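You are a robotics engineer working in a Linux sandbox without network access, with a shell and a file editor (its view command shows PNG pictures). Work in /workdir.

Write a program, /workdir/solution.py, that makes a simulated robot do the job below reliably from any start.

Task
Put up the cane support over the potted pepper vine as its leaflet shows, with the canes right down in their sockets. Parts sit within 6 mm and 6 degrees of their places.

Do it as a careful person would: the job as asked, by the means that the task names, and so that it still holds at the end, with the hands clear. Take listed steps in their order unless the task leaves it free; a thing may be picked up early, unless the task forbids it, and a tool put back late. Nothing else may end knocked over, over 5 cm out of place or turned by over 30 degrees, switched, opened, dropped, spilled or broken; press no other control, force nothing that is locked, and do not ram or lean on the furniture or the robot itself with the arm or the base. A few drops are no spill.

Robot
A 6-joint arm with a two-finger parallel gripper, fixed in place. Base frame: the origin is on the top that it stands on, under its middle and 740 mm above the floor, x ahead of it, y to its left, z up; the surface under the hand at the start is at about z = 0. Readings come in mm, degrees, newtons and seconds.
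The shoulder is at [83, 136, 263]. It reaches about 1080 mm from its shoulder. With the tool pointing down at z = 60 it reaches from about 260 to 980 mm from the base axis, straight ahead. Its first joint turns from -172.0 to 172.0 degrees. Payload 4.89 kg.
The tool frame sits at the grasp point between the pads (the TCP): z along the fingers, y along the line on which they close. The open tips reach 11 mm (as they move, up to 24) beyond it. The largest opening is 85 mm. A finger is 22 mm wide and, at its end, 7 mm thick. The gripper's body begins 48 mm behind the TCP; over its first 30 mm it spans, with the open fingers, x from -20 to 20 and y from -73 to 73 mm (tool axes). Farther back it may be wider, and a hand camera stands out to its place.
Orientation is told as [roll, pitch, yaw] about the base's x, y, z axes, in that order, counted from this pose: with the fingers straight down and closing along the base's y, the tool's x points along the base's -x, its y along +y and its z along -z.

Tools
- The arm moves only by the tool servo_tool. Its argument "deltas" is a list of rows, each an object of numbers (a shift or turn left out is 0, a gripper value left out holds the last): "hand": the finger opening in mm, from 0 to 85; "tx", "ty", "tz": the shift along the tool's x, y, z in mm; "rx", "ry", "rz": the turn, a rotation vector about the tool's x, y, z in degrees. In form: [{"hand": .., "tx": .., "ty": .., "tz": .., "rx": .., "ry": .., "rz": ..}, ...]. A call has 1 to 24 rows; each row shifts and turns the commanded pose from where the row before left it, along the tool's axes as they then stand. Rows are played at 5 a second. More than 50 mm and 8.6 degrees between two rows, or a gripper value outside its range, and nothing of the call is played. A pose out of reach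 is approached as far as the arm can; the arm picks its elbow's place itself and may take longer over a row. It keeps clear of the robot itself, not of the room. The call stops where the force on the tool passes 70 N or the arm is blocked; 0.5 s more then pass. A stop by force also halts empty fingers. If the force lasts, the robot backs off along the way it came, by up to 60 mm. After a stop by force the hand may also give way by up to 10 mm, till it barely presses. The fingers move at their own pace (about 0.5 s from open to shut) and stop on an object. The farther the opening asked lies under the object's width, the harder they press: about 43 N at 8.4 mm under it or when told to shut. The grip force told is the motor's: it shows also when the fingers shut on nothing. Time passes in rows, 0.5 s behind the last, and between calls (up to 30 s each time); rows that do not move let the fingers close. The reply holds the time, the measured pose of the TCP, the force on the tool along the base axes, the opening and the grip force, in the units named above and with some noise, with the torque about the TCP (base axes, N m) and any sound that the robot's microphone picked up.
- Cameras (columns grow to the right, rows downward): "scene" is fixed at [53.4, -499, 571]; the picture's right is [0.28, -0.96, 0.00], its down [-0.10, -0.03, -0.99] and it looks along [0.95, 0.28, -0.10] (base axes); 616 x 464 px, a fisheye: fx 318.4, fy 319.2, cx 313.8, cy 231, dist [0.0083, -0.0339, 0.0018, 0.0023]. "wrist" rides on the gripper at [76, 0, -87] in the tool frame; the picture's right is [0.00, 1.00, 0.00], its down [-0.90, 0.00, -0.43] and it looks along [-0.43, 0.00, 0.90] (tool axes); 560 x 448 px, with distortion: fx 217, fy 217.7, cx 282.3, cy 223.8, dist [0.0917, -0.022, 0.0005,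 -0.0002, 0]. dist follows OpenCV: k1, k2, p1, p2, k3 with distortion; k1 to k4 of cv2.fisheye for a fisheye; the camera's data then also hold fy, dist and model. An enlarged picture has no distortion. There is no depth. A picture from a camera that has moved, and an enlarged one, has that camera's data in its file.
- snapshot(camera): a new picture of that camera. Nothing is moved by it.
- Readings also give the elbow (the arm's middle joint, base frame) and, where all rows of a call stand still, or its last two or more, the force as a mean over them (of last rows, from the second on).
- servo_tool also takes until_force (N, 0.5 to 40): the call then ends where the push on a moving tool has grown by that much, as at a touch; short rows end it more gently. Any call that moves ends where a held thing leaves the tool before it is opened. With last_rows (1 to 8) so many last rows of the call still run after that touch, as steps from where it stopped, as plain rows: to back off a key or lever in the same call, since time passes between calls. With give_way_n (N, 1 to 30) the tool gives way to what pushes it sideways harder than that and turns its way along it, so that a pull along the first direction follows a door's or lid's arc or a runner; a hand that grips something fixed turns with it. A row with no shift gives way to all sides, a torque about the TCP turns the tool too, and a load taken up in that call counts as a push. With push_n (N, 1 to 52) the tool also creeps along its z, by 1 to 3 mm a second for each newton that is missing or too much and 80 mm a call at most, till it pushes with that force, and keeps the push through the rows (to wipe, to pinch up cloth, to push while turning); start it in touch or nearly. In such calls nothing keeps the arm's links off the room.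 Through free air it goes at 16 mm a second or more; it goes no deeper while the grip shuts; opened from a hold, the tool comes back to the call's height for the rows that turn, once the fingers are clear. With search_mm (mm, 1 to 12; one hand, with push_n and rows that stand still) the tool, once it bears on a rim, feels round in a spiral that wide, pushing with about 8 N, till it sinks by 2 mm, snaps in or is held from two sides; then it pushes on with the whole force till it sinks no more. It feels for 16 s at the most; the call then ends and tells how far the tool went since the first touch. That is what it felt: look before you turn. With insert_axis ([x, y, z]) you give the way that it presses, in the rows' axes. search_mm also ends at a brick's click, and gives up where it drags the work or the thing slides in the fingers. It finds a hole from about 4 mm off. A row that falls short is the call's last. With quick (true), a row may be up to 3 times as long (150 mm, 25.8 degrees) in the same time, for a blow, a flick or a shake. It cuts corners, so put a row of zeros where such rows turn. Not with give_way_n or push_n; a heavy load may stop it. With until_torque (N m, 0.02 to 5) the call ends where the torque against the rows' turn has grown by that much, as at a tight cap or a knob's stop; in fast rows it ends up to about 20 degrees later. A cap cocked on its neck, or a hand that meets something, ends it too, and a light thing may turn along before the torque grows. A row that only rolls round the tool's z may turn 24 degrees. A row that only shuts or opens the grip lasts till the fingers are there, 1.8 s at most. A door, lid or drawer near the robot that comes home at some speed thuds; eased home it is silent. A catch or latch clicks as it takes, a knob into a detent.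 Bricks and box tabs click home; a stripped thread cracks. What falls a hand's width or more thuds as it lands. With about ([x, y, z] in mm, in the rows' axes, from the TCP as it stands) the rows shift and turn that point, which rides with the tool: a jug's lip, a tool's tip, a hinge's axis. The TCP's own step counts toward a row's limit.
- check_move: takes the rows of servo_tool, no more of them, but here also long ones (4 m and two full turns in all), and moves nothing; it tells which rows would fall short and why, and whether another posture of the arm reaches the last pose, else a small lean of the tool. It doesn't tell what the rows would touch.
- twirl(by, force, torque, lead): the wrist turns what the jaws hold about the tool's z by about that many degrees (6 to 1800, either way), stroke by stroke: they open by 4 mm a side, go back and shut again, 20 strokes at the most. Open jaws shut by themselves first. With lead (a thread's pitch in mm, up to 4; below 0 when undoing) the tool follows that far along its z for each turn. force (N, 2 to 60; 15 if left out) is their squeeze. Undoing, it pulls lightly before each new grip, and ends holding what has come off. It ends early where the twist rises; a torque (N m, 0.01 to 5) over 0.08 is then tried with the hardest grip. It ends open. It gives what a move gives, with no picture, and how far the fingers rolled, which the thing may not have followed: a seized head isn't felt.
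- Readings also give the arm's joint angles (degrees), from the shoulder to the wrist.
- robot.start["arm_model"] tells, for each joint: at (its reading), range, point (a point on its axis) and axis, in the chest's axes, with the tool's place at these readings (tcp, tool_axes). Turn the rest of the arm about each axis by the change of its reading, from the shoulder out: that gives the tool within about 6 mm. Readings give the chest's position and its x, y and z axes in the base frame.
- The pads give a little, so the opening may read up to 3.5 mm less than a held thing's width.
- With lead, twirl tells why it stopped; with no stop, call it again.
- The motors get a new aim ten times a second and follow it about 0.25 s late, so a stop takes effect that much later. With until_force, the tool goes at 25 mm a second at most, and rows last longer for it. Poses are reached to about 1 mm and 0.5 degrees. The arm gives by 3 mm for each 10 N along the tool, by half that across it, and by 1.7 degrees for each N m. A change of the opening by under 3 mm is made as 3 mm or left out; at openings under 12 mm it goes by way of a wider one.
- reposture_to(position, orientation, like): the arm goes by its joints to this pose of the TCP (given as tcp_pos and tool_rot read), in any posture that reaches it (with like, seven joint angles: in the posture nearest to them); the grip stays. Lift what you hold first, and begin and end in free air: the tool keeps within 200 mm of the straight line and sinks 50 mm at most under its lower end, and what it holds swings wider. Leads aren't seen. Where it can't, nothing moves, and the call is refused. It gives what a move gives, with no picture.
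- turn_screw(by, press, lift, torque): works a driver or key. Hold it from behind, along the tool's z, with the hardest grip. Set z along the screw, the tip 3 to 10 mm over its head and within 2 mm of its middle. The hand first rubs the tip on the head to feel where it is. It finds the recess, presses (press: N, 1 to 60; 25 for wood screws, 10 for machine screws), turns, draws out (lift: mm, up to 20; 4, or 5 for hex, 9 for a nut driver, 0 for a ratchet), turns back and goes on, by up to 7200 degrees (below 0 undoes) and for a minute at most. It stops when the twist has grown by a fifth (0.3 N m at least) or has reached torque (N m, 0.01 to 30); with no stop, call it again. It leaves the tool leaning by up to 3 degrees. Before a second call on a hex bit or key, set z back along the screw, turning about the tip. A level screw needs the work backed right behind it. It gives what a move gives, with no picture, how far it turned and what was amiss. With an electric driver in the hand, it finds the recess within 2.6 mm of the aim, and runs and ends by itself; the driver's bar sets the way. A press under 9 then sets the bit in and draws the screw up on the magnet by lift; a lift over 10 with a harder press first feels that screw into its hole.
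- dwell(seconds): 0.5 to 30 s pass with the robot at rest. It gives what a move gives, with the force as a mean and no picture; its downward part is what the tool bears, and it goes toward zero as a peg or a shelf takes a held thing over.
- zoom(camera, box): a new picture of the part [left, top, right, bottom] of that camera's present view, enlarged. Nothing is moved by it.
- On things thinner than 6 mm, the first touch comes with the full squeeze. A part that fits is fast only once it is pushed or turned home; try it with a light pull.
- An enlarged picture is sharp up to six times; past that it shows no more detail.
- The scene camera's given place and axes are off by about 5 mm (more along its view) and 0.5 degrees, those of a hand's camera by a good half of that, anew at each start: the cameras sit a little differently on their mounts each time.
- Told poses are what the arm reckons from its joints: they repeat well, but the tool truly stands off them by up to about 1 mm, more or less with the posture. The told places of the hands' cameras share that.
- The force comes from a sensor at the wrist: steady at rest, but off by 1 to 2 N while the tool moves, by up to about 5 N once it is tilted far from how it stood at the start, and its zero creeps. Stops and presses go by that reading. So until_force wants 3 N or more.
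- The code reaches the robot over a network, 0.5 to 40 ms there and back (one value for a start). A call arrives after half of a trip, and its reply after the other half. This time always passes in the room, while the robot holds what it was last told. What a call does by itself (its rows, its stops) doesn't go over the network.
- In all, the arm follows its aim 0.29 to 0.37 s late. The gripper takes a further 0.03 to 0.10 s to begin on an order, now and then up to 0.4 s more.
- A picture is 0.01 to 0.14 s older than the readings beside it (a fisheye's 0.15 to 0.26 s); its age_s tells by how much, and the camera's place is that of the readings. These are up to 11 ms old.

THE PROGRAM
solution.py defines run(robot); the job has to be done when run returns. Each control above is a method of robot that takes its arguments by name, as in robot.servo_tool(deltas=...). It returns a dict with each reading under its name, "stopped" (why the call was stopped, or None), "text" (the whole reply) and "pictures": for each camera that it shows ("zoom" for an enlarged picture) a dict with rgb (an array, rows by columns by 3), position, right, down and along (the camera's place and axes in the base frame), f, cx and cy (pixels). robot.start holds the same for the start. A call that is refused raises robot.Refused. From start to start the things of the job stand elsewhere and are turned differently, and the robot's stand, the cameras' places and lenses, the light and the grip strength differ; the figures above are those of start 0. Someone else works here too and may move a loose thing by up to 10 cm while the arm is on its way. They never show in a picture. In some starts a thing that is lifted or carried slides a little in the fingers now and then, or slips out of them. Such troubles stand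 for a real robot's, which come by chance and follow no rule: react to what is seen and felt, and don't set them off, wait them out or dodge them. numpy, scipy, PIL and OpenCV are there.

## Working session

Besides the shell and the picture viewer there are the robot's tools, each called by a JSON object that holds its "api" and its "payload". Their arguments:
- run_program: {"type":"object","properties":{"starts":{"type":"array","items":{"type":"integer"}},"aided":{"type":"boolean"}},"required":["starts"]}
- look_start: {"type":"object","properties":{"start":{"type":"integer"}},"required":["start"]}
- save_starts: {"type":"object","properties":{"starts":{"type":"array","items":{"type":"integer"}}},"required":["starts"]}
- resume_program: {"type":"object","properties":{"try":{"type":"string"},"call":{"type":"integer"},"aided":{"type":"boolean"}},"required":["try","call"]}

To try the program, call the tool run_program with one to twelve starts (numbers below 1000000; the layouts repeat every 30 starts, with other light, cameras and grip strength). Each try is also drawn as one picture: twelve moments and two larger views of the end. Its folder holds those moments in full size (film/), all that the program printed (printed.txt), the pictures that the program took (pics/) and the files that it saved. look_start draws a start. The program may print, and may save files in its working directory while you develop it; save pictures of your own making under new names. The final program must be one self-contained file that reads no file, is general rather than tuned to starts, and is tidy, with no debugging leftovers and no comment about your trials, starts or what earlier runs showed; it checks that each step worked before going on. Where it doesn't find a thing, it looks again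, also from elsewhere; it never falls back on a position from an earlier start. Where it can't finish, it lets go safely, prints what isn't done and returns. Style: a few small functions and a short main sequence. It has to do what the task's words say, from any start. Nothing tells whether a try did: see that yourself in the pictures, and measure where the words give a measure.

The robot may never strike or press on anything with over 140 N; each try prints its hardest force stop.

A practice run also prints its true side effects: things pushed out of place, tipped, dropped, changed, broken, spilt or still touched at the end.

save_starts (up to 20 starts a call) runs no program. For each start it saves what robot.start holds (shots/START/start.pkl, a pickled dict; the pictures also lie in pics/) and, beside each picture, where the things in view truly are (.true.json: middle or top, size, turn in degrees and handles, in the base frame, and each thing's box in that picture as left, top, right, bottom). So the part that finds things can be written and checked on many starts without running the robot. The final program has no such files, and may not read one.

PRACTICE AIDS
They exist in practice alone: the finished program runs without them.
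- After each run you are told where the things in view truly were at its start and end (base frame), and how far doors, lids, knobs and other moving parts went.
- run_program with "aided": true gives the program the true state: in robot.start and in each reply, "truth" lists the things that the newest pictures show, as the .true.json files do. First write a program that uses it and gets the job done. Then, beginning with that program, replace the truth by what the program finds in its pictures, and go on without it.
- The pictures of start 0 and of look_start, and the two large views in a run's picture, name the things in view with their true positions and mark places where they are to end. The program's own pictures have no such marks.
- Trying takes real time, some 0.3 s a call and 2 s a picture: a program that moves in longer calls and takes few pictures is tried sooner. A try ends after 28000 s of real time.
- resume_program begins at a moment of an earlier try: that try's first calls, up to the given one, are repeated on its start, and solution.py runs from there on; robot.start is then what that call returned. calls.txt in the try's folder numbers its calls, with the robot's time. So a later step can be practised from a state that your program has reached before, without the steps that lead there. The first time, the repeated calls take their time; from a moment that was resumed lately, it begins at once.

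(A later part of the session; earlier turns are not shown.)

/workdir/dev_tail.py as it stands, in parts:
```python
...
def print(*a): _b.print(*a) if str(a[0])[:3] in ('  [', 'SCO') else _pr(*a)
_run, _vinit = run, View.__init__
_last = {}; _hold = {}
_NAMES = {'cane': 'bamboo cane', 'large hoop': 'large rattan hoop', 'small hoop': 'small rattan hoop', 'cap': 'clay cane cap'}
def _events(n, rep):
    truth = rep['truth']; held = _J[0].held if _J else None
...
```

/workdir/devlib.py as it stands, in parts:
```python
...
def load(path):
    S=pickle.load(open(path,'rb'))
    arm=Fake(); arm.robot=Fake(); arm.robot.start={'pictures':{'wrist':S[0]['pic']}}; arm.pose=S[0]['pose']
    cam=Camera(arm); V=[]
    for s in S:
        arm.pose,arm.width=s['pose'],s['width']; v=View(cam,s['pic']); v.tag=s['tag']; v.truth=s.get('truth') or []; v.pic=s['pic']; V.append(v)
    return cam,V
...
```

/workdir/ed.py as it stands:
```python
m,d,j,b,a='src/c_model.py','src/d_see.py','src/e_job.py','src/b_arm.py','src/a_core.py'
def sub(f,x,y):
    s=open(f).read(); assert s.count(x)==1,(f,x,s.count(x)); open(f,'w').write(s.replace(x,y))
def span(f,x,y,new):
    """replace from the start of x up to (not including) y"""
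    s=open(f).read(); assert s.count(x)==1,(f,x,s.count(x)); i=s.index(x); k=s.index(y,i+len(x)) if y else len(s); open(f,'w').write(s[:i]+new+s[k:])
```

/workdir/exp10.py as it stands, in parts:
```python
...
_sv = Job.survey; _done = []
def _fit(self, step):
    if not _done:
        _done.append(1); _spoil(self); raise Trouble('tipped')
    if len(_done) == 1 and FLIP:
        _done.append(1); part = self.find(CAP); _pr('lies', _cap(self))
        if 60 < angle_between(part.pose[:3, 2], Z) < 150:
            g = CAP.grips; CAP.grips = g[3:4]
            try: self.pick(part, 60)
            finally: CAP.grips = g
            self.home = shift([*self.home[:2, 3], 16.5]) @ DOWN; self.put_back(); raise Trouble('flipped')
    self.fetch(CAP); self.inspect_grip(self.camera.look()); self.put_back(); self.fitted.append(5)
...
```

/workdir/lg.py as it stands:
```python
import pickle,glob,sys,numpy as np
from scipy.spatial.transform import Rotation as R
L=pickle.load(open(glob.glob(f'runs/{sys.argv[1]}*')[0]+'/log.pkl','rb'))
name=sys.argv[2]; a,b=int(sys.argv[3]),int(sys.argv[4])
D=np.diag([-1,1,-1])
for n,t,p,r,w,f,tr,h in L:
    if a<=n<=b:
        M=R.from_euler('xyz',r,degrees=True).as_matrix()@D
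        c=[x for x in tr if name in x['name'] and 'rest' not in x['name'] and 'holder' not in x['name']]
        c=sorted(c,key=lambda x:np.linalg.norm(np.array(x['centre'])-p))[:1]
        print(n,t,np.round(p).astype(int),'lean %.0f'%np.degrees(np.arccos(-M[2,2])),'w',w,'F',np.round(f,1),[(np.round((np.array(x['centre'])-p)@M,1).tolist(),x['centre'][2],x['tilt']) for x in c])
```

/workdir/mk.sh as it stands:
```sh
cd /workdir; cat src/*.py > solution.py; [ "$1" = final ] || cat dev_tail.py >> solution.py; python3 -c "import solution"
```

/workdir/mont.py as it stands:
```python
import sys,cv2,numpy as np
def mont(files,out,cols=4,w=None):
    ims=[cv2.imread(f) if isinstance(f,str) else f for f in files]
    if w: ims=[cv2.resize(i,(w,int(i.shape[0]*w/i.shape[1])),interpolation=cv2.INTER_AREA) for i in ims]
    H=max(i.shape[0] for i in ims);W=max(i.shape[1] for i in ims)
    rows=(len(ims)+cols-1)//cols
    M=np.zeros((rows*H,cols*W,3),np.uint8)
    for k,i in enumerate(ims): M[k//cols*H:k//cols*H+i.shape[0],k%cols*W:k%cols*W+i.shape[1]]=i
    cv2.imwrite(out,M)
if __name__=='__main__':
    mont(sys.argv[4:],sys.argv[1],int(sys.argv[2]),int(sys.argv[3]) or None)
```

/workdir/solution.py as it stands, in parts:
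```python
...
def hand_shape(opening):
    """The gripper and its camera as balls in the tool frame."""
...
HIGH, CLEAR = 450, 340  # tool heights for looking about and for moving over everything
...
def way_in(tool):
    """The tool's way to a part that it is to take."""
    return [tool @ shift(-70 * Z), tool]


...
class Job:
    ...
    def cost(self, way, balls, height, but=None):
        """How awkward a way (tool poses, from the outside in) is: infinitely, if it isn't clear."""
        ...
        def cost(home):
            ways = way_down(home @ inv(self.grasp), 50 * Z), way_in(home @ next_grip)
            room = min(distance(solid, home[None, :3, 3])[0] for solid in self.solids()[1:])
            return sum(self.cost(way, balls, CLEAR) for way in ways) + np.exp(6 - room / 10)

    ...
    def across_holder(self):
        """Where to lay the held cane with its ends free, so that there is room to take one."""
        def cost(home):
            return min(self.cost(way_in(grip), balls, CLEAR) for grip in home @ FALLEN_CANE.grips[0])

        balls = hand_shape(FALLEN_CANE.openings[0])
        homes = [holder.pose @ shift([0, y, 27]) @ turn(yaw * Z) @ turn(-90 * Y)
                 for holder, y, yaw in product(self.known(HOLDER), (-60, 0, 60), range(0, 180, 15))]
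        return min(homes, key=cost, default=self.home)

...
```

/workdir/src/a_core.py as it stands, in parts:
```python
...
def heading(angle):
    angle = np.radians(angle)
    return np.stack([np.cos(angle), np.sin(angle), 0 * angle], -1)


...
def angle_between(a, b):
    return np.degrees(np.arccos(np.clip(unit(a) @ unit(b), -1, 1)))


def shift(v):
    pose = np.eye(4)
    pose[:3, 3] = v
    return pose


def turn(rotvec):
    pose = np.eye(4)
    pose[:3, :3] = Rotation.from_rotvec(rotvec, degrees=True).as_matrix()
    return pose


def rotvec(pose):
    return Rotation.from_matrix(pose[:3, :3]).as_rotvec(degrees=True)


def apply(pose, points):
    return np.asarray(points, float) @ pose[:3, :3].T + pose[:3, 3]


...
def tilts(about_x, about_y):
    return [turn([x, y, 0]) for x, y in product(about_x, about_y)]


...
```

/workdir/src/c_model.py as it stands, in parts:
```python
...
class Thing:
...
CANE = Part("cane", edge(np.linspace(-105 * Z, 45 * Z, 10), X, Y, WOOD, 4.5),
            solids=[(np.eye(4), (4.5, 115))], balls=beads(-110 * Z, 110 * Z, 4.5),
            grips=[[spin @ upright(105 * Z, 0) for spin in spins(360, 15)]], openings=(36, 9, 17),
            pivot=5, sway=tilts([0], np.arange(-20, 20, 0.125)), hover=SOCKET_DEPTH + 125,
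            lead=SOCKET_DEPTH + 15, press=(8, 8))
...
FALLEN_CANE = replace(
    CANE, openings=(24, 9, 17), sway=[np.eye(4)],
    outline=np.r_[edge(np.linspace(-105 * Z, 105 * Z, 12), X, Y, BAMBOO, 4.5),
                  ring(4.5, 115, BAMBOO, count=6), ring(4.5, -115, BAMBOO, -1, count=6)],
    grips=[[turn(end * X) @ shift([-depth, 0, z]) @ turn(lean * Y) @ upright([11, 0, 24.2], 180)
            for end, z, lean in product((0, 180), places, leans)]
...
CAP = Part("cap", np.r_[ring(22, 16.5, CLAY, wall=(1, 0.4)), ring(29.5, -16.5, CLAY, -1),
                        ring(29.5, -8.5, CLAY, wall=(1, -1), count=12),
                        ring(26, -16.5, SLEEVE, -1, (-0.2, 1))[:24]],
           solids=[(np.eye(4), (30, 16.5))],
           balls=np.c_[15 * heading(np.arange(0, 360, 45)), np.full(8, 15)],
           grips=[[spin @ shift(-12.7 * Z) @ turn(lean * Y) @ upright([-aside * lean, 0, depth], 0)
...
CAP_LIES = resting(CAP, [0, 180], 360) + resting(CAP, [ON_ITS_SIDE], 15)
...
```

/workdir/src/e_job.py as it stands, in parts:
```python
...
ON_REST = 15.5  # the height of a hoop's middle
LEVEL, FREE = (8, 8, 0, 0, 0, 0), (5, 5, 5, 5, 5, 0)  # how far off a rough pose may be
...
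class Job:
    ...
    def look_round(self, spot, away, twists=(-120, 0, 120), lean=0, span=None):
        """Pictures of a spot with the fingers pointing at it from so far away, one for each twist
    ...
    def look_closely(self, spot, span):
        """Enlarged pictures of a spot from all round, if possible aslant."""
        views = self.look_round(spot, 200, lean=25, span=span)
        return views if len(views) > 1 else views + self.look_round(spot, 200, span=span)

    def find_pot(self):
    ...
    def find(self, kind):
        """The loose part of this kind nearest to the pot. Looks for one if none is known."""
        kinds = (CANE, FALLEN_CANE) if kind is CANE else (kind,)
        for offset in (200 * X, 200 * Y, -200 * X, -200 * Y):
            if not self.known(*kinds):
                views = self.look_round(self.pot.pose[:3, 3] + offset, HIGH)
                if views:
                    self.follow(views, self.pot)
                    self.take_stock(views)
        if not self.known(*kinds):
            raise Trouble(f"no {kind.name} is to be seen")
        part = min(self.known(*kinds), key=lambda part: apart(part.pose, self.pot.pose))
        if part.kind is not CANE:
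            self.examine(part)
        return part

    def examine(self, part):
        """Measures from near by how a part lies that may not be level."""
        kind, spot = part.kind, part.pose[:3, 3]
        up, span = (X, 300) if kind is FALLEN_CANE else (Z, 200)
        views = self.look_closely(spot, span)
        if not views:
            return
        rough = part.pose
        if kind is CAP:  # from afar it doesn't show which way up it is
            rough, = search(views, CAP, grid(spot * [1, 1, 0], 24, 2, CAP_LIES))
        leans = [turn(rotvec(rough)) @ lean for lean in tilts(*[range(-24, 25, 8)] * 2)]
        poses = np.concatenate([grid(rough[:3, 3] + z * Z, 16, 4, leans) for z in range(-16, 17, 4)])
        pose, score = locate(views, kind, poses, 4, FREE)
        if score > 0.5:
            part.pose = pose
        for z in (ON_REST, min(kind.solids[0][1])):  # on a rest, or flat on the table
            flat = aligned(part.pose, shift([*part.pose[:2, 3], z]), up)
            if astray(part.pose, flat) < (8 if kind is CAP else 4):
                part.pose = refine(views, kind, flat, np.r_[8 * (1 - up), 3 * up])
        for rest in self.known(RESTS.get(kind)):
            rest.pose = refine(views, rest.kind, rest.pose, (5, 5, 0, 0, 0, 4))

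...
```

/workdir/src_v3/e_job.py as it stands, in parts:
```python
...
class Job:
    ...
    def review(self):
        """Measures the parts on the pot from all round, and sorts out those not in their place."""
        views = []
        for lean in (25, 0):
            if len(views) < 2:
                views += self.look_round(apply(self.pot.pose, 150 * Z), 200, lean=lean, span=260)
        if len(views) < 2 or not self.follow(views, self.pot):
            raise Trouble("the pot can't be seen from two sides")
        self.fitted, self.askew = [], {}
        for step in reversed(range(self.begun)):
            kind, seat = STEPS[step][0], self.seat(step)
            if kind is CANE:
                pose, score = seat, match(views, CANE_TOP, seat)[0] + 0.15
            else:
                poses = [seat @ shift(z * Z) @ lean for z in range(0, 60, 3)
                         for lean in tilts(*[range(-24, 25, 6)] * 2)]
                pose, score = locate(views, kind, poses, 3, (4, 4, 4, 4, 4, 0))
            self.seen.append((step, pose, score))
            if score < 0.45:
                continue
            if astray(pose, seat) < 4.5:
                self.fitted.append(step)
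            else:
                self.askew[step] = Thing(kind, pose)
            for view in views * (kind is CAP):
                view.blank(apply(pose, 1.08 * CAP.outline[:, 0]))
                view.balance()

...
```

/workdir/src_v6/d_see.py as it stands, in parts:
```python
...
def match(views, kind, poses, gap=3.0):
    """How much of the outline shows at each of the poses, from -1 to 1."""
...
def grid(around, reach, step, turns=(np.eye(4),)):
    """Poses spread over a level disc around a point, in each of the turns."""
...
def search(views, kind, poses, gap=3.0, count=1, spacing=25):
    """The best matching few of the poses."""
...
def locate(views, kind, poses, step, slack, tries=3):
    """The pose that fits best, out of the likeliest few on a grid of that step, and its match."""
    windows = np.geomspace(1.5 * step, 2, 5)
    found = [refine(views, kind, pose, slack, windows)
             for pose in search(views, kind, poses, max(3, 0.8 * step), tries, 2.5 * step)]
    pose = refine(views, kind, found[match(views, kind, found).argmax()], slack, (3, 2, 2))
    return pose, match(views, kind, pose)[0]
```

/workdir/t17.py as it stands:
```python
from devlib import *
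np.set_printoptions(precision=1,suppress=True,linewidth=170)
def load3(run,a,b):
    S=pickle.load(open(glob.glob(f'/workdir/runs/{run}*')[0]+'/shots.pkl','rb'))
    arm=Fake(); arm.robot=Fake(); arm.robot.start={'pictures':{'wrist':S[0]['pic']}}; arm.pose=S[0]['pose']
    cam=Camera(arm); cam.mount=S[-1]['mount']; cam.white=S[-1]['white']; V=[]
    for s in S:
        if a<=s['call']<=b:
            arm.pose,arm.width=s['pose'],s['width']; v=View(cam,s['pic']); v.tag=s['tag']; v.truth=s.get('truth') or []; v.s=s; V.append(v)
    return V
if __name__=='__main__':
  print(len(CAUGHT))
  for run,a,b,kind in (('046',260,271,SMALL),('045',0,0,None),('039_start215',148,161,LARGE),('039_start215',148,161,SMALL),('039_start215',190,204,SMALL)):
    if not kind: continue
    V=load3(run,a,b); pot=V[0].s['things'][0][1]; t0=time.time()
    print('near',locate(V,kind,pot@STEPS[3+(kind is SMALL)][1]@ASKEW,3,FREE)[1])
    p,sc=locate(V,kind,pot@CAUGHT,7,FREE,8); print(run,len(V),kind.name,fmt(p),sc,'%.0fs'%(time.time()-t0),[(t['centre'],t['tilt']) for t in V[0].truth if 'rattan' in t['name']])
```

```bash
cd /workdir; python3 lg.py 067_start336 cap 58 70;  python3 lg.py 067_start336 cap 84 94; python3 - <<'E'
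import pickle,numpy as np
from devlib import *
L=pickle.load(open('runs/067_start336/log.pkl','rb'))
for n,t,p,r,w,f,tr,h in L:
    if n in (60,62,63,64,65,66,67,68,70,72,74,88,90,92,94): print(n,r,[(x['name'][:9],x['centre'],x['yaw'],x['tilt']) for x in tr if 'holder' in x['name'] or 'bamboo' in x['name']])
S=pickle.load(open('runs/067_start336/shots.pkl','rb'))
for s in S[1:]:
    if 45<s['call']<100: print(s['call'],[(n,p[:3,3].round(0).tolist()) for n,p in s['things'] if n in('cane','holder')])
E
```

```text
58 91.1 [ 300 -240   23] lean 20 w 57.7 F [-0.2  1.   0.5] [([-1.5, -0.4, 6.2], 17.0, 0)]
59 92.0 [ 300 -240   23] lean 20 w 57.7 F [0.  1.2 0.5] [([-1.5, -0.4, 6.2], 17.0, 0)]
60 93.6 [ 300 -240   83] lean 20 w 57.7 F [ 0.   0.9 -0.6] [([-1.8, -0.7, 6.7], 76.0, 0)]
62 99.4 [ 284 -211  288] lean 50 w 57.7 F [ 1.5 -1.3  0. ] [([-1.9, 0.4, 6.0], 283.0, 39)]
63 103.9 [ 302 -248  340] lean 101 w 57.7 F [ 2.8 -0.6  0.9] [([-0.8, 0.4, 6.5], 340.0, 82)]
64 105.5 [ 302 -247  119] lean 101 w 57.7 F [ 3.  -0.9  0.7] [([-1.5, 0.8, 6.1], 119.0, 82)]
65 106.6 [ 302 -247  119] lean 101 w 79.4 F [ 3.1 -1.1  1.2] [([-92.6, -0.6, -59.3], 17.0, 180)]
66 108.0 [ 315 -295  110] lean 101 w 79.4 F [ 3.2 -0.3  0.9] [([-92.9, -1.1, -8.8], 17.0, 180)]
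67 109.9 [ 315 -295  340] lean 101 w 79.4 F [ 3.7 -0.8  1.3] [([-318.6, -1.7, -53.1], 17.0, 180)]
68 110.9 [ 315 -295  340] lean 102 w 85.0 F [ 3.6 -1.   0.9] [([-317.9, -1.5, -56.4], 17.0, 180)]
69 111.9 [ 315 -295  340] lean 102 w 85.0 F [ 3.4 -1.3  1. ] [([-318.0, -1.5, -56.4], 17.0, 180)]
70 112.8 [ 315 -295  340] lean 102 w 85.0 F [ 3.5 -1.1  1.1] [([-318.0, -1.5, -56.4], 17.0, 180)]
86 148.5 [ 388 -308  198] lean 25 w 85.0 F [0.3 0.2 0.5] [([4.9, -7.1, 197.6], 17.0, 180)]
87 149.5 [ 388 -307  198] lean 25 w 85.0 F [0.3 0.6 0.4] [([4.6, -7.4, 197.8], 17.0, 180)]
90 155.2 [ 322 -329  334] lean 20 w 85.0 F [ 1.3 -0.7  1. ] [([-52.4, 43.1, 312.5], 17.0, 180)]
91 160.7 [ 258 -353  338] lean 24 w 85.0 F [ 1.6 -0.3 -0.3] [([45.4, -26.6, 328.3], 17.0, 180)]
92 162.7 [ 250 -356  198] lean 25 w 85.0 F [ 1.4 -0.6  0.3] [([-7.4, -2.3, 203.0], 17.0, 180)]
93 163.7 [ 250 -355  198] lean 25 w 85.0 F [ 1.7 -0.6  0.4] [([-7.5, -2.0, 203.2], 17.0, 180)]
60 [0.0, 19.9, 59.7] [('bamboo ca', [251.0, 19.0, 120.0], -74.0, 3), ('bamboo ca', [304.0, 51.0, 120.0], -63.0, 0), ('bamboo ca', [362.0, 80.0, 120.0], -63.0, 0), ('cane hold', [304.0, 50.0, 23.0], -63.0, 0)]
62 [42.1, 29.4, 6.7] [('bamboo ca', [251.0, 19.0, 120.0], -74.0, 3), ('bamboo ca', [304.0, 51.0, 120.0], -63.0, 0), ('bamboo ca', [362.0, 80.0, 120.0], -63.0, 0), ('cane hold', [304.0, 50.0, 23.0], -63.0, 0)]
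63 [179.3, 78.6, 104.3] [('bamboo ca', [253.0, 16.0, 121.0], -74.0, 4), ('bamboo ca', [307.0, 44.0, 121.0], -63.0, 3), ('bamboo ca', [365.0, 74.0, 121.0], -63.0, 3), ('cane hold', [305.0, 49.0, 23.0], -63.0, 2)]
64 [179.1, 78.6, 104.2] [('bamboo ca', [261.0, 17.0, 120.0], -73.0, 3), ('bamboo ca', [312.0, 49.0, 120.0], -62.0, 1), ('bamboo ca', [370.0, 80.0, 120.0], -61.0, 0), ('cane hold', [313.0, 49.0, 23.0], -62.0, 0)]
65 [179.1, 78.7, 104.2] [('bamboo ca', [261.0, 17.0, 120.0], -73.0, 3), ('bamboo ca', [313.0, 49.0, 120.0], -62.0, 0), ('bamboo ca', [371.0, 80.0, 120.0], -61.0, 0), ('cane hold', [313.0, 49.0, 23.0], -62.0, 0)]
66 [179.1, 78.7, 104.1] [('bamboo ca', [263.0, 17.0, 120.0], -73.0, 3), ('bamboo ca', [315.0, 50.0, 120.0], -62.0, 0), ('bamboo ca', [373.0, 80.0, 120.0], -61.0, 0), ('cane hold', [315.0, 49.0, 23.0], -62.0, 0)]
67 [179.1, 78.9, 104.2] [('bamboo ca', [263.0, 17.0, 120.0], -73.0, 3), ('bamboo ca', [315.0, 50.0, 120.0], -61.0, 0), ('bamboo ca', [373.0, 80.0, 120.0], -61.0, 0)]
68 [179.3, 78.3, 104.3] [('bamboo ca', [263.0, 17.0, 120.0], -73.0, 3), ('bamboo ca', [315.0, 50.0, 120.0], -61.0, 0), ('bamboo ca', [373.0, 80.0, 120.0], -61.0, 0)]
70 [179.3, 78.3, 104.3] [('bamboo ca', [263.0, 17.0, 120.0], -73.0, 3), ('bamboo ca', [315.0, 50.0, 120.0], -61.0, 0), ('bamboo ca', [373.0, 80.0, 120.0], -61.0, 0)]
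74 [0.0, 0.2, 83.1] [('bamboo ca', [263.0, 17.0, 120.0], -73.0, 3), ('bamboo ca', [315.0, 50.0, 120.0], -61.0, 0), ('bamboo ca', [373.0, 80.0, 120.0], -61.0, 0)]
90 [-9.7, 17.2, -89.8] [('bamboo ca', [263.0, 17.0, 120.0], -73.0, 3), ('bamboo ca', [315.0, 50.0, 120.0], -61.0, 0), ('bamboo ca', [373.0, 80.0, 120.0], -61.0, 0)]
92 [0.2, -25.1, 49.5] [('bamboo ca', [269.0, 7.0, 120.0], -70.0, 3), ('bamboo ca', [319.0, 43.0, 120.0], -57.0, 0), ('bamboo ca', [373.0, 78.0, 120.0], -57.0, 0), ('cane hold', [319.0, 42.0, 23.0], -57.0, 0)]
46 [('holder', [303.0, 49.0, 22.0]), ('cane', [361.0, 78.0, 120.0]), ('cane', [303.0, 49.0, 120.0]), ('cane', [245.0, 19.0, 120.0])]
51 [('holder', [303.0, 49.0, 22.0]), ('cane', [361.0, 78.0, 120.0]), ('cane', [303.0, 49.0, 120.0]), ('cane', [245.0, 19.0, 120.0])]
54 [('holder', [303.0, 49.0, 22.0]), ('cane', [361.0, 78.0, 120.0]), ('cane', [303.0, 49.0, 120.0]), ('cane', [245.0, 19.0, 120.0])]
76 [('holder', [303.0, 49.0, 22.0]), ('cane', [361.0, 78.0, 120.0]), ('cane', [303.0, 49.0, 120.0]), ('cane', [245.0, 19.0, 120.0])]
80 [('holder', [303.0, 49.0, 22.0]), ('cane', [361.0, 78.0, 120.0]), ('cane', [303.0, 49.0, 120.0]), ('cane', [245.0, 19.0, 120.0])]
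84 [('holder', [303.0, 49.0, 22.0]), ('cane', [361.0, 78.0, 120.0]), ('cane', [303.0, 49.0, 120.0]), ('cane', [245.0, 19.0, 120.0])]
88 [('holder', [314.0, 48.0, 22.0]), ('cane', [371.0, 79.0, 120.0]), ('cane', [314.0, 48.0, 120.0]), ('cane', [257.0, 18.0, 120.0])]
94 [('holder', [314.0, 48.0, 22.0]), ('cane', [371.0, 79.0, 120.0]), ('cane', [314.0, 48.0, 120.0]), ('cane', [257.0, 18.0, 120.0])]
98 [('holder', [314.0, 48.0, 22.0]), ('cane', [371.0, 79.0, 120.0]), ('cane', [314.0, 48.0, 120.0]), ('cane', [257.0, 18.0, 120.0])]
```

View /workdir/runs/067_start336/film/04_99s.png

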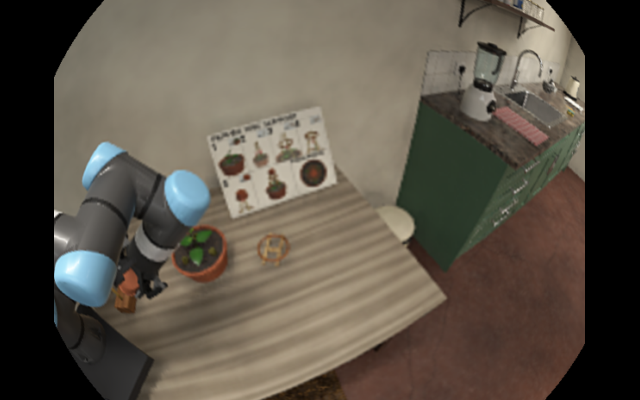

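```bash
cd /workdir; cp -r src src_v7; cat > e24.py <<'E'
from ed import *
span(j,'''        kind, spot = part.kind, part.pose[:3, 3]
        up, span''','''        for z in (ON_REST, min(''','''        def consider(poses):
            pose, score = locate(views, kind, poses, 4, FREE)
            if score > 0.5:
                part.pose = pose

        kind, spot = part.kind, part.pose[:3, 3]
        up, span = (X, 300) if kind is FALLEN_CANE else (Z, 200)
        views = self.look_closely(spot, span)
        if not views:
            return
        if kind is CAP:  # from afar it doesn't show which way up it is
            consider(grid(spot * [1, 1, 0], 24, 2, CAP_LIES))
        if kind is not CAP or len(views) > 1:  # one picture leaves a cap's lean open
            leans = turn(rotvec(part.pose)) @ tilts(*[range(-24, 25, 8)] * 2)
            consider(np.concatenate([grid(part.pose[:3, 3] + z * Z, 16, 4, leans)
                                     for z in range(-16, 17, 4)]))
''')
E
python3 e24.py; sh mk.sh; cat > t48.py <<'E'
from t17 import *
rng=np.random.default_rng(1)
class J(Job):
    def __init__(s,V): s.V=V; s.things=[]
    def look_closely(s,*a): return s.V
for run in sys.argv[1:]:
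    V=load3(run,0,9999)
    groups=[]
    for v in V:
        z='dist' not in v.s['pic']
        if v.tag=='look_round' and v.s['call']>30:
            if groups and groups[-1][0]==z and v.s['call']-groups[-1][1][-1].s['call']<7: groups[-1][1].append(v)
            else: groups.append((z,[v]))
    for z,G in groups:
        t=[t for v in G for t in v.truth if 'cap' in t['name']]
        if not t or not z: continue
        t=t[0]; c=np.array(t['centre'])
        if np.linalg.norm(apply(G[0].tool,200*Z)-c)>30: continue
        for H in [G]+([G[:1]] if len(G)>1 else []):
            out=[]
            for off in (6,30,40,50,65,80):
                if off>6 and t['tilt']: continue
                part=Thing(CAP,shift(c*[1,1,0]+16.5*Z+off*heading(rng.uniform(0,360)))); J(H).examine(part)
                out.append('%d:t%.0f e%.0f'%(off,angle_between(part.pose[:3,2],Z),np.linalg.norm(part.pose[:3,3]-c)))
            print(run[:3],run[-3:],len(H),'true',t['tilt'],' '.join(out),flush=True)
E
ls -d runs/06[678]* | xargs -n1 basename | xargs -P 2 -n 1 python3 t48.py | sort > /tmp/o48.txt; wc -l /tmp/o48.txt; grep -v "true 0 " /tmp/o48.txt | awk '{print $3,$5,$6,$7}' | sort | uniq -c; grep "true 0 " /tmp/o48.txt | cut -d' ' -f3,6- | sort | head -90
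```

```text
122 /tmp/o48.txt
      1 1 106 6:t105 e1
      5 1 106 6:t106 e1
      2 1 106 6:t106 e2
      1 1 180 6:t113 e8
      6 1 180 6:t179 e1
      2 1 180 6:t179 e2
      3 1 180 6:t180 e1
      1 1 180 6:t89 e8
      1 1 180 6:t90 e12
      1 2 106 6:t105 e1
      4 2 106 6:t106 e1
      2 2 180 6:t179 e0
      4 2 180 6:t180 e0
      1 2 180 6:t180 e1
      3 3 106 6:t106 e1
      1 3 180 6:t180 e0
      1 3 180 6:t180 e1
      1 4 180 6:t179 e1
      2 4 180 6:t180 e1
      1 6 180 6:t180 e1
1 6:t0 e1 30:t0 e1 40:t0 e33 50:t0 e50 65:t0 e65 80:t0 e80
1 6:t0 e1 30:t0 e1 40:t0 e38 50:t95 e27 65:t0 e65 80:t0 e80
1 6:t0 e1 30:t0 e1 40:t0 e39 50:t0 e50 65:t0 e65 80:t0 e80
1 6:t0 e1 30:t0 e1 40:t0 e39 50:t0 e50 65:t0 e65 80:t0 e80
1 6:t0 e1 30:t0 e1 40:t0 e39 50:t107 e19 65:t0 e65 80:t0 e80
1 6:t0 e1 30:t0 e1 40:t0 e39 50:t95 e22 65:t0 e65 80:t0 e80
1 6:t0 e1 30:t0 e1 40:t0 e40 50:t0 e49 65:t0 e65 80:t0 e80
1 6:t0 e1 30:t0 e1 40:t0 e40 50:t0 e50 65:t0 e65 80:t0 e80
1 6:t0 e1 30:t0 e1 40:t0 e40 50:t0 e50 65:t0 e65 80:t0 e80
1 6:t0 e1 30:t0 e1 40:t0 e40 50:t0 e50 65:t0 e65 80:t0 e80
1 6:t0 e1 30:t0 e1 40:t0 e40 50:t0 e50 65:t0 e65 80:t0 e80
1 6:t0 e1 30:t0 e1 40:t100 e14 50:t0 e50 65:t0 e65 80:t0 e80
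1 6:t0 e1 30:t0 e1 40:t101 e18 50:t0 e50 65:t0 e65 80:t0 e80
1 6:t0 e1 30:t0 e1 40:t101 e18 50:t0 e50 65:t0 e65 80:t117 e101
1 6:t0 e1 30:t0 e1 40:t82 e7 50:t0 e50 65:t0 e65 80:t0 e80
1 6:t0 e1 30:t0 e1 40:t84 e8 50:t0 e50 65:t0 e65 80:t0 e80
1 6:t0 e1 30:t0 e1 40:t84 e8 50:t0 e50 65:t0 e65 80:t105 e98
1 6:t0 e1 30:t0 e1 40:t86 e9 50:t0 e50 65:t0 e65 80:t0 e79
1 6:t0 e1 30:t0 e1 40:t98 e22 50:t0 e50 65:t0 e65 80:t0 e80
1 6:t0 e1 30:t0 e1 40:t98 e7 50:t0 e50 65:t0 e65 80:t0 e80
1 6:t0 e1 30:t0 e28 40:t0 e40 50:t0 e50 65:t0 e65 80:t0 e80
1 6:t0 e1 30:t0 e32 40:t104 e20 50:t0 e50 65:t0 e65 80:t0 e80
1 6:t0 e1 30:t0 e33 40:t0 e35 50:t98 e74 65:t0 e65 80:t0 e80
1 6:t0 e1 30:t103 e15 40:t80 e7 50:t0 e52 65:t0 e65 80:t0 e80
1 6:t0 e1 30:t106 e22 40:t84 e7 50:t0 e50 65:t0 e62 80:t0 e80
1 6:t0 e1 30:t80 e8 40:t0 e40 50:t0 e50 65:t0 e65 80:t104 e94
1 6:t0 e1 30:t81 e7 40:t0 e39 50:t0 e50 65:t0 e65 80:t0 e80
1 6:t0 e1 30:t81 e7 40:t84 e8 50:t0 e50 65:t0 e65 80:t0 e80
1 6:t0 e1 30:t81 e8 40:t80 e8 50:t0 e50 65:t0 e65 80:t0 e80
1 6:t0 e1 30:t82 e8 40:t0 e1 50:t0 e50 65:t0 e65 80:t0 e80
1 6:t0 e1 30:t82 e8 40:t84 e8 50:t0 e50 65:t0 e65 80:t0 e80
1 6:t0 e1 30:t86 e8 40:t80 e7 50:t0 e38 65:t0 e65 80:t0 e80
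1 6:t0 e1 30:t88 e8 40:t0 e40 50:t0 e47 65:t0 e56 80:t0 e80
1 6:t0 e2 30:t0 e2 40:t0 e28 50:t0 e50 65:t0 e65 80:t0 e80
1 6:t0 e2 30:t0 e2 40:t0 e39 50:t0 e50 65:t0 e65 80:t0 e80
1 6:t0 e2 30:t0 e2 40:t0 e39 50:t0 e50 65:t0 e65 80:t0 e80
1 6:t0 e2 30:t0 e2 40:t0 e40 50:t0 e50 65:t0 e65 80:t0 e80
1 6:t0 e2 30:t0 e2 40:t15 e32 50:t0 e50 65:t0 e65 80:t0 e80
1 6:t0 e2 30:t0 e2 40:t91 e10 50:t0 e50 65:t0 e65 80:t0 e80
1 6:t0 e2 30:t81 e6 40:t0 e40 50:t0 e50 65:t0 e65 80:t0 e80
1 6:t0 e2 30:t81 e6 40:t81 e6 50:t0 e50 65:t0 e65 80:t0 e80
1 6:t85 e8 30:t84 e7 40:t0 e31 50:t0 e50 65:t0 e65 80:t0 e80
2 6:t0 e1 30:t0 e1 40:t0 e1 50:t0 e50 65:t0 e63 80:t0 e80
2 6:t0 e1 30:t0 e1 40:t0 e21 50:t0 e50 65:t0 e65 80:t0 e80
2 6:t0 e1 30:t0 e1 40:t0 e33 50:t0 e33 65:t0 e65 80:t0 e80
2 6:t0 e1 30:t0 e1 40:t0 e33 50:t0 e50 65:t0 e65 80:t0 e80
2 6:t0 e1 30:t0 e1 40:t0 e34 50:t0 e50 65:t0 e65 80:t0 e80
2 6:t0 e1 30:t0 e1 40:t0 e35 50:t0 e33 65:t0 e65 80:t0 e80
2 6:t0 e1 30:t0 e1 40:t0 e35 50:t0 e51 65:t0 e65 80:t0 e80
2 6:t0 e1 30:t0 e1 40:t0 e36 50:t0 e50 65:t0 e65 80:t0 e78
2 6:t0 e1 30:t0 e1 40:t0 e38 50:t0 e50 65:t0 e65 80:t0 e80
2 6:t0 e1 30:t0 e1 40:t0 e40 50:t0 e50 65:t0 e65 80:t0 e80
2 6:t0 e1 30:t0 e1 40:t67 e7 50:t0 e50 65:t0 e65 80:t0 e80
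2 6:t0 e1 30:t0 e1 40:t68 e7 50:t0 e48 65:t0 e65 80:t0 e80
3 6:t0 e1 30:t0 e1 40:t0 e1 50:t0 e33 65:t0 e65 80:t0 e80
3 6:t0 e1 30:t0 e1 40:t0 e1 50:t0 e33 65:t0 e65 80:t0 e80
3 6:t0 e1 30:t0 e1 40:t0 e1 50:t0 e33 65:t0 e65 80:t0 e80
3 6:t0 e1 30:t0 e1 40:t0 e1 50:t0 e49 65:t0 e65 80:t0 e80
3 6:t0 e1 30:t0 e1 40:t0 e1 50:t0 e50 65:t0 e65 80:t0 e80
3 6:t0 e1 30:t0 e1 40:t0 e1 50:t0 e50 65:t0 e65 80:t0 e80
3 6:t0 e1 30:t0 e1 40:t0 e2 50:t0 e50 65:t0 e65 80:t0 e80
3 6:t0 e1 30:t0 e1 40:t0 e26 50:t0 e50 65:t0 e65 80:t0 e80
3 6:t0 e1 30:t0 e1 40:t0 e31 50:t0 e51 65:t0 e50 80:t0 e70
3 6:t0 e1 30:t0 e1 40:t0 e33 50:t0 e33 65:t0 e63 80:t0 e80
3 6:t0 e1 30:t0 e1 40:t0 e34 50:t0 e52 65:t0 e65 80:t0 e80
3 6:t0 e1 30:t0 e1 40:t0 e35 50:t0 e51 65:t0 e65 80:t0 e80
3 6:t0 e1 30:t0 e1 40:t0 e36 50:t0 e49 65:t0 e65 80:t0 e80
3 6:t0 e1 30:t0 e1 40:t0 e36 50:t0 e55 65:t0 e64 80:t0 e80
3 6:t0 e1 30:t0 e1 40:t0 e38 50:t0 e50 65:t0 e65 80:t0 e80
3 6:t0 e1 30:t0 e1 40:t0 e39 50:t0 e50 65:t0 e65 80:t0 e80
3 6:t0 e1 30:t0 e1 40:t0 e40 50:t0 e50 65:t0 e65 80:t0 e80
3 6:t0 e1 30:t0 e1 40:t0 e46 50:t0 e50 65:t0 e65 80:t0 e80
3 6:t0 e1 30:t0 e1 40:t12 e5 50:t0 e50 65:t0 e65 80:t0 e80
3 6:t0 e1 30:t0 e1 40:t21 e7 50:t0 e50 65:t0 e65 80:t0 e80
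3 6:t0 e2 30:t0 e2 40:t0 e33 50:t0 e48 65:t0 e61 80:t0 e71
4 6:t0 e1 30:t0 e1 40:t0 e1 50:t0 e50 65:t0 e65 80:t0 e80
4 6:t0 e1 30:t0 e1 40:t0 e33 50:t0 e54 65:t0 e60 80:t0 e80
4 6:t0 e1 30:t0 e1 40:t0 e40 50:t0 e47 65:t0 e65 80:t0 e80
4 6:t0 e1 30:t0 e1 40:t0 e41 50:t0 e33 65:t0 e67 80:t0 e80
```

```bash
cd /workdir; cat > e25.py <<'E'
from ed import *
span(j,'''        def consider(poses):''','''        for z in (ON_REST, min(''','''        kind, spot = part.kind, part.pose[:3, 3]
        up, span = (X, 300) if kind is FALLEN_CANE else (Z, 200)
        views = self.look_closely(spot, span)
        if not views:
            return
        if kind is CAP:  # from afar it doesn't show which way up it is
            pose, = search(views, CAP, grid(spot * [1, 1, 0], 24, 2, CAP_LIES))
            if match(views, CAP, pose)[0] > 0.5:
                part.pose = pose
        if kind is not CAP or len(views) > 1:  # a single picture leaves a cap's lean open
            leans = turn(rotvec(part.pose)) @ tilts(*[range(-24, 25, 8)] * 2)
            poses = [grid(part.pose[:3, 3] + z * Z, 16, 4, leans) for z in range(-16, 17, 4)]
            pose, score = locate(views, kind, np.concatenate(poses), 4, FREE)
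            if score > 0.5:
                part.pose = pose
''')
sub(j,'''        views = self.look_round(spot, 200, lean=25, span=span)
        return views if len(views) > 1 else views + self.look_round(spot, 200, span=span)
''','''        views = []
        for away, lean in ((200, 25), (200, 0), (320, 15)):
            if len(views) < 2:
                views += self.look_round(spot, away, lean=lean, span=span)
        return views
''')
sub(j,'''        if part.kind is not CANE:
            self.examine(part)
''','''        untouched = self.begun.count(max(self.begun)) == 1
        if not (part.kind is CANE or kind is CAP and untouched):
            self.examine(part)
''')
E
python3 e25.py; sh mk.sh; awk 'length>100' src/*.py; sed -i 's/for off in (6,30,40,50,65,80):/for off in (6,14,50,65):/; s/if off>6 and/if off>14 and/' t48.py
ls -d runs/06[678]* | xargs -n1 basename | xargs -P 2 -n 1 python3 t48.py | sort > /tmp/o48.txt; cut -d' ' -f3,5,6,7,8,9 /tmp/o48.txt | sort | uniq -c;  grep "true 0 " /tmp/o48.txt | awk '{print $3,$10,$12}' | sort | uniq -c
```

```text
            return min(self.cost(way_in(grip), balls, CLEAR) for grip in home @ FALLEN_CANE.grips[0])
     33 1 0 6:t0 e1 14:t0 e1
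      1 1 0 6:t0 e1 14:t107 e16
      8 1 0 6:t0 e2 14:t0 e2
      1 1 106 6:t107 e2 14:t107 e1
      3 1 106 6:t107 e2 14:t107 e2
      1 1 106 6:t107 e2 14:t107 e3
      2 1 106 6:t107 e3 14:t107 e1
      1 1 106 6:t107 e3 14:t107 e4
      1 1 180 6:t0 e9 14:t0 e9
     12 1 180 6:t180 e2 14:t180 e2
      1 1 180 6:t180 e3 14:t180 e3
     12 2 0 6:t0 e1 14:t0 e1
      1 2 106 6:t105 e1 14:t105 e1
      3 2 106 6:t106 e1 14:t106 e1
      1 2 106 6:t113 e5 14:t106 e1
      2 2 180 6:t179 e0 14:t179 e0
      4 2 180 6:t180 e0 14:t180 e0
      1 2 180 6:t180 e1 14:t180 e1
     19 3 0 6:t0 e1 14:t0 e1
      1 3 0 6:t0 e2 14:t0 e1
      1 3 0 6:t0 e2 14:t0 e2
      3 3 106 6:t106 e1 14:t106 e1
      1 3 180 6:t180 e0 14:t180 e0
      1 3 180 6:t180 e1 14:t180 e1
      4 4 0 6:t0 e1 14:t0 e1
      1 4 180 6:t179 e1 14:t179 e1
      2 4 180 6:t180 e1 14:t180 e1
      1 6 180 6:t180 e1 14:t180 e1
     40 1 50:t0 65:t0
      2 1 50:t0 65:t107
     11 2 50:t0 65:t0
      1 2 50:t30 65:t0
     21 3 50:t0 65:t0
      4 4 50:t0 65:t0
```

```bash
cd /workdir; python3 - <<'E'
from ed import *
sub(j,'''            return min(self.cost(way_in(grip), balls, CLEAR) for grip in home @ FALLEN_CANE.grips[0])
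''','''            return min(self.cost(way_in(home @ grip), balls, CLEAR) for grip in end_grips)
''')
sub(j,'''        balls = hand_shape(FALLEN_CANE.openings[0])
''','''        balls, end_grips = hand_shape(FALLEN_CANE.openings[0]), FALLEN_CANE.grips[0]
''')
E
awk 'length>100' src/*.py; sed -i 's/^def _fit(self, step):/def _fit(self, step):\n    self.begun.append(5)/' exp10.py; sh mk.sh; cat exp10.py >> solution.py; python3 -c "import solution"
```

```text
(no output)
```

{"api": "run_program", "payload": {"starts": [336,366,367,369,374,381], "aided": true}}

```text
start 336: the program ran to its end; ended at 368 s after 207 calls; force stops 0; side effects: none; picture: runs/069_start336/film.png
truly, at the start (base frame, mm): pepper vine pot middle [507.0, -165.0, 84.0], turned -49.0 degrees; bamboo cane middle [246.0, 21.0, 120.0], turned -63.0 degrees; bamboo cane middle [304.0, 50.0, 120.0], turned -63.0 degrees; bamboo cane middle [362.0, 80.0, 120.0], turned -63.0 degrees; large rattan hoop middle [628.0, -357.0, 16.0], turned -77.0 degrees; small rattan hoop middle [598.0, 20.0, 16.0], turned -76.0 degrees; clay cane cap middle [300.0, -241.0, 17.0], turned 162.0 degrees; cane holder middle [304.0, 50.0, 23.0], turned -63.0 degrees; small hoop rest middle [598.0, 20.0, 6.0], turned -76.0 degrees
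truly, at the end (base frame, mm): pepper vine pot middle [507.0, -165.0, 84.0], turned -49.0 degrees; bamboo cane middle [250.0, 19.0, 120.0], turned -67.0 degrees; bamboo cane middle [304.0, 50.0, 120.0], turned -63.0 degrees; bamboo cane middle [362.0, 80.0, 120.0], turned -63.0 degrees; large rattan hoop middle [641.0, -353.0, 16.0], turned -77.0 degrees; small rattan hoop middle [598.0, 20.0, 16.0], turned -76.0 degrees; clay cane cap middle [633.0, -350.0, 26.0], turned 154.0 degrees; large hoop rest middle [627.0, -357.0, 6.0], turned -76.0 degrees
  [52] Trouble: tipped.
  [76] EXAM true z 17.0 tilt 180 rough [-6. -7. -0.] err [-0.9 -0.2 -0.5] tilt 180
  [97] EVENT large rattan hoop [ 627. -357.   16.] -> [ 642. -353.   16.] yaw -77.0 -79.0 tilt 0
  [127] EXAM true z 25.0 tilt 160 rough [1. 3. 3.] err [-0.4 -0.4  0.6] tilt 159
  [180] EXAM true z 26.0 tilt 167 rough [  8.  -9. -10.] err [-0.   2.3 11.4] tilt 24
  [194] INHAND cap [-2.  0.  6.] -> [ 0.  1. 19.] z 86.0 tilt 166 w 58.8
  [196] GRIPFIT cap err [-1. -1. -1.] tilt err -138
  [198] GRIPFIT cap err [-1. -1. -1.] tilt err -138
  [207] The cane support is up.
  [207] END ([633.0, -350.0, 26.0], 166)

start 366: the program ran to its end; ended at 599 s after 337 calls; force stops 0; side effects: none; picture: runs/069_start366/film.png
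truly, at the start (base frame, mm): pepper vine pot middle [507.0, -165.0, 84.0], turned -49.0 degrees; bamboo cane middle [246.0, 21.0, 120.0], turned -63.0 degrees; bamboo cane middle [304.0, 50.0, 120.0], turned -63.0 degrees; bamboo cane middle [362.0, 80.0, 120.0], turned -63.0 degrees; large rattan hoop middle [628.0, -357.0, 16.0], turned -77.0 degrees; small rattan hoop middle [598.0, 20.0, 16.0], turned -76.0 degrees; clay cane cap middle [300.0, -241.0, 17.0], turned 162.0 degrees; cane holder middle [304.0, 50.0, 23.0], turned -63.0 degrees; small hoop rest middle [598.0, 20.0, 6.0], turned -76.0 degrees
truly, at the end (base frame, mm): pepper vine pot middle [507.0, -165.0, 84.0], turned -49.0 degrees; bamboo cane middle [249.0, 20.0, 120.0], turned -64.0 degrees; bamboo cane middle [304.0, 50.0, 120.0], turned -63.0 degrees; bamboo cane middle [362.0, 80.0, 120.0], turned -63.0 degrees; large rattan hoop middle [619.0, -373.0, 16.0], turned -76.0 degrees; small rattan hoop middle [598.0, 20.0, 16.0], turned -76.0 degrees; clay cane cap middle [488.0, 41.0, 17.0], turned -156.0 degrees
  [52] Trouble: tipped.
  [76] EXAM true z 17.0 tilt 180 rough [-6. -4. -0.] err [ 0.3  0.1 -0.1] tilt 180
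  [127] EXAM true z 33.0 tilt 118 rough [  2. -11. -16.] err [-5.3 -4.1  3.4] tilt 30
  [141] INHAND cap [-2.  0.  6.] -> [ 36. -15.  71.] z 25.0 tilt 153 w 0.0
  [141] EVENT large rattan hoop [ 629. -359.   16.] -> [ 621. -371.   16.] yaw -78.0 -77.0 tilt 0
  [141] STOP stopped in row 4: the held thing left the tool; the commanded pose is  [621.8, -358.5, 101.6] 0.0
  [141] Trouble: a move fell short (stopped in row 4: the held thing left the tool).
  [169] EXAM true z 25.0 tilt 153 rough [-2.  3.  1.] err [ 0.6 -0.4  0.5] tilt 153
  [184] INHAND cap [-8.  0. 18.] -> [-16.  -1.  67.] z 29.0 tilt 180 w 0.0
  [184] STOP stopped in row 5: the held thing left the tool; the commanded pose is  [599.4, -371.3, 98.1] 0.0
  [184] Trouble: a move fell short (stopped in row 5: the held thing left the tool).
  [211] EXAM true z 29.0 tilt 180 rough [-2. -1.  1.] err [ 0.   0.1 -0. ] tilt 180
  [260] EXAM true z 26.0 tilt 106 rough [  8.  -7. -10.] err [-0.3 -0.6  1.1] tilt 106
  [310] EXAM true z 17.0 tilt 0 rough [ 1.  0. -0.] err [-0.  -0.1 -0.5] tilt 0
  [337] The cane support is up.
  [337] END ([488.0, 41.0, 17.0], 0)

start 367: the program ran to its end; ended at 392 s after 231 calls; force stops 0; side effects: none; picture: runs/069_start367/film.png
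truly, at the start (base frame, mm): pepper vine pot middle [591.0, -101.0, 84.0], turned -49.0 degrees; bamboo cane middle [322.0, -35.0, 120.0], turned -30.0 degrees; bamboo cane middle [354.0, 21.0, 120.0], turned -30.0 degrees; bamboo cane middle [387.0, 77.0, 120.0], turned -30.0 degrees; large rattan hoop middle [688.0, -298.0, 16.0], turned -43.0 degrees; small rattan hoop middle [544.0, 81.0, 16.0], turned -63.0 degrees; clay cane cap middle [432.0, -185.0, 17.0], turned -55.0 degrees
truly, at the end (base frame, mm): pepper vine pot middle [591.0, -101.0, 84.0], turned -49.0 degrees; bamboo cane middle [322.0, -35.0, 120.0], turned -30.0 degrees; bamboo cane middle [354.0, 21.0, 120.0], turned -30.0 degrees; bamboo cane middle [387.0, 77.0, 120.0], turned -30.0 degrees; large rattan hoop middle [688.0, -298.0, 16.0], turned -43.0 degrees; small rattan hoop middle [544.0, 81.0, 16.0], turned -63.0 degrees; clay cane cap middle [454.0, -262.0, 17.0], turned -109.0 degrees
  [68] Trouble: tipped.
  [97] EXAM true z 17.0 tilt 180 rough [-7. -5. -0.] err [-0.3  0.1 -0.3] tilt 180
  [150] EXAM true z 26.0 tilt 106 rough [ -5.  -5. -10.] err [0.1 0.1 0.3] tilt 106
  [204] EXAM true z 17.0 tilt 0 rough [-1.  0. -0.] err [-0.5  0.4 -0.5] tilt 0
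  [231] The cane support is up.
  [231] END ([454.0, -262.0, 17.0], 0)

start 369: the program ran to its end; ended at 86 s after 57 calls; force stops 0; side effects: none; picture: runs/069_start369/film.png
truly, at the start (base frame, mm): pepper vine pot middle [310.0, -483.0, 84.0], turned -100.0 degrees; bamboo cane middle [363.0, -193.0, 120.0], turned -86.0 degrees; bamboo cane middle [427.0, -188.0, 120.0], turned -86.0 degrees; bamboo cane middle [492.0, -184.0, 120.0], turned -86.0 degrees; large rattan hoop middle [340.0, -688.0, 16.0], turned -86.0 degrees; small rattan hoop middle [351.0, -301.0, 16.0], turned -108.0 degrees; clay cane cap middle [561.0, -439.0, 17.0], turned 52.0 degrees; large hoop rest middle [340.0, -688.0, 6.0], turned -86.0 degrees
truly, at the end (base frame, mm): pepper vine pot middle [310.0, -483.0, 84.0], turned -100.0 degrees; bamboo cane middle [492.0, -184.0, 120.0], turned -86.0 degrees; large rattan hoop middle [340.0, -688.0, 16.0], turned -86.0 degrees; small rattan hoop middle [351.0, -301.0, 16.0], turned -108.0 degrees; clay cane cap middle [561.0, -440.0, 17.0], turned 56.0 degrees
  [43] Trouble: there is no room for the hand.
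  [57] The cane support is up.
  [57] END ([561.0, -440.0, 17.0], 0)

start 374: the program ran to its end; ended at 362 s after 253 calls; force stops 0; side effects: none; picture: runs/069_start374/film.png
truly, at the start (base frame, mm): pepper vine pot middle [372.0, -347.0, 84.0], turned -178.0 degrees; bamboo cane middle [646.0, -183.0, 120.0], turned -167.0 degrees; bamboo cane middle [661.0, -246.0, 120.0], turned -167.0 degrees; bamboo cane middle [676.0, -309.0, 120.0], turned -167.0 degrees; large rattan hoop middle [175.0, -331.0, 16.0], turned 168.0 degrees; small rattan hoop middle [529.0, -430.0, 16.0], turned 174.0 degrees; clay cane cap middle [315.0, -161.0, 17.0], turned 7.0 degrees; small hoop rest middle [529.0, -430.0, 6.0], turned 174.0 degrees; cane holder middle [662.0, -246.0, 23.0], turned -167.0 degrees; large hoop rest middle [175.0, -331.0, 6.0], turned 168.0 degrees
truly, at the end (base frame, mm): pepper vine pot middle [372.0, -347.0, 84.0], turned -178.0 degrees; bamboo cane middle [646.0, -183.0, 120.0], turned -167.0 degrees; bamboo cane middle [661.0, -246.0, 120.0], turned -167.0 degrees; bamboo cane middle [676.0, -309.0, 120.0], turned -167.0 degrees; large rattan hoop middle [175.0, -331.0, 16.0], turned 168.0 degrees; small rattan hoop middle [529.0, -430.0, 16.0], turned 174.0 degrees; clay cane cap middle [322.0, -109.0, 17.0], turned -173.0 degrees
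  [51] Trouble: tipped.
  [76] EXAM true z 17.0 tilt 180 rough [-3.  6. -0.] err [-0.4 -0.5 -0.4] tilt 180
  [93] GRIPFIT cap err [ 2. -1. -4.] tilt err -4
  [127] EXAM true z 26.0 tilt 106 rough [ -1.   6. -10.] err [-3.3 -4.4  1.4] tilt 118
  [144] GRIPFIT cap err [-5.  0.  6.] tilt err 1
  [147] INHAND cap [-12.  -0.   4.] -> [-16.   0.   2.] z 347.0 tilt 29 w 58.3
  [178] EXAM true z 17.0 tilt 0 rough [ 1.  0. -0.] err [-0.3  0.  -0.5] tilt 0
  [179] CHECK ; no clear posture reaches the last pose from here; it does with the tool turned by [4.0, -14.0, 0.0] degrees about the base axes)
  [180] CHECK ; no clear posture reaches the last pose from here; it does with the tool turned by [4.0, -14.0, 0.0] degrees about the base axes)
  [253] The cane support is up.
  [253] END ([322.0, -109.0, 17.0], 0)

start 381: the program ran to its end; ended at 280 s after 179 calls; force stops 0; side effects: none; picture: runs/069_start381/film.png
truly, at the start (base frame, mm): pepper vine pot middle [324.0, -482.0, 84.0], turned -93.0 degrees; bamboo cane middle [322.0, -162.0, 120.0], turned -91.0 degrees; bamboo cane middle [387.0, -163.0, 120.0], turned -91.0 degrees; bamboo cane middle [452.0, -165.0, 120.0], turned -91.0 degrees; large rattan hoop middle [306.0, -667.0, 16.0], turned -93.0 degrees; small rattan hoop middle [543.0, -443.0, 16.0], turned -113.0 degrees; clay cane cap middle [156.0, -362.0, 17.0], turned 162.0 degrees; large hoop rest middle [306.0, -667.0, 6.0], turned -93.0 degrees
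truly, at the end (base frame, mm): pepper vine pot middle [286.0, -408.0, 84.0], turned -93.0 degrees; bamboo cane middle [322.0, -162.0, 120.0], turned -91.0 degrees; bamboo cane middle [387.0, -163.0, 120.0], turned -91.0 degrees; bamboo cane middle [452.0, -165.0, 120.0], turned -91.0 degrees; large rattan hoop middle [306.0, -667.0, 16.0], turned -93.0 degrees; small rattan hoop middle [543.0, -443.0, 16.0], turned -113.0 degrees; clay cane cap middle [76.0, -542.0, 17.0], turned -125.0 degrees
  [19] EVENT pepper vine pot [ 324. -482.   84.] -> [ 289. -415.   84.] yaw -93.0 -93.0 tilt 0
  [20] EVENT pepper vine pot [ 289. -415.   84.] -> [ 286. -408.   84.] yaw -93.0 -93.0 tilt 0
  [29] Trouble: the pictures of the pot don't agree.
  [80] Trouble: tipped.
  [104] EXAM true z 26.0 tilt 106 rough [ -8. -14. -10.] err [-0.2 -0.8  0.7] tilt 106
  [152] EXAM true z 17.0 tilt 0 rough [-0. -1. -0.] err [-0.4 -0.9 -0.5] tilt 0
  [179] The cane support is up.
  [179] END ([76.0, -542.0, 17.0], 0)
```

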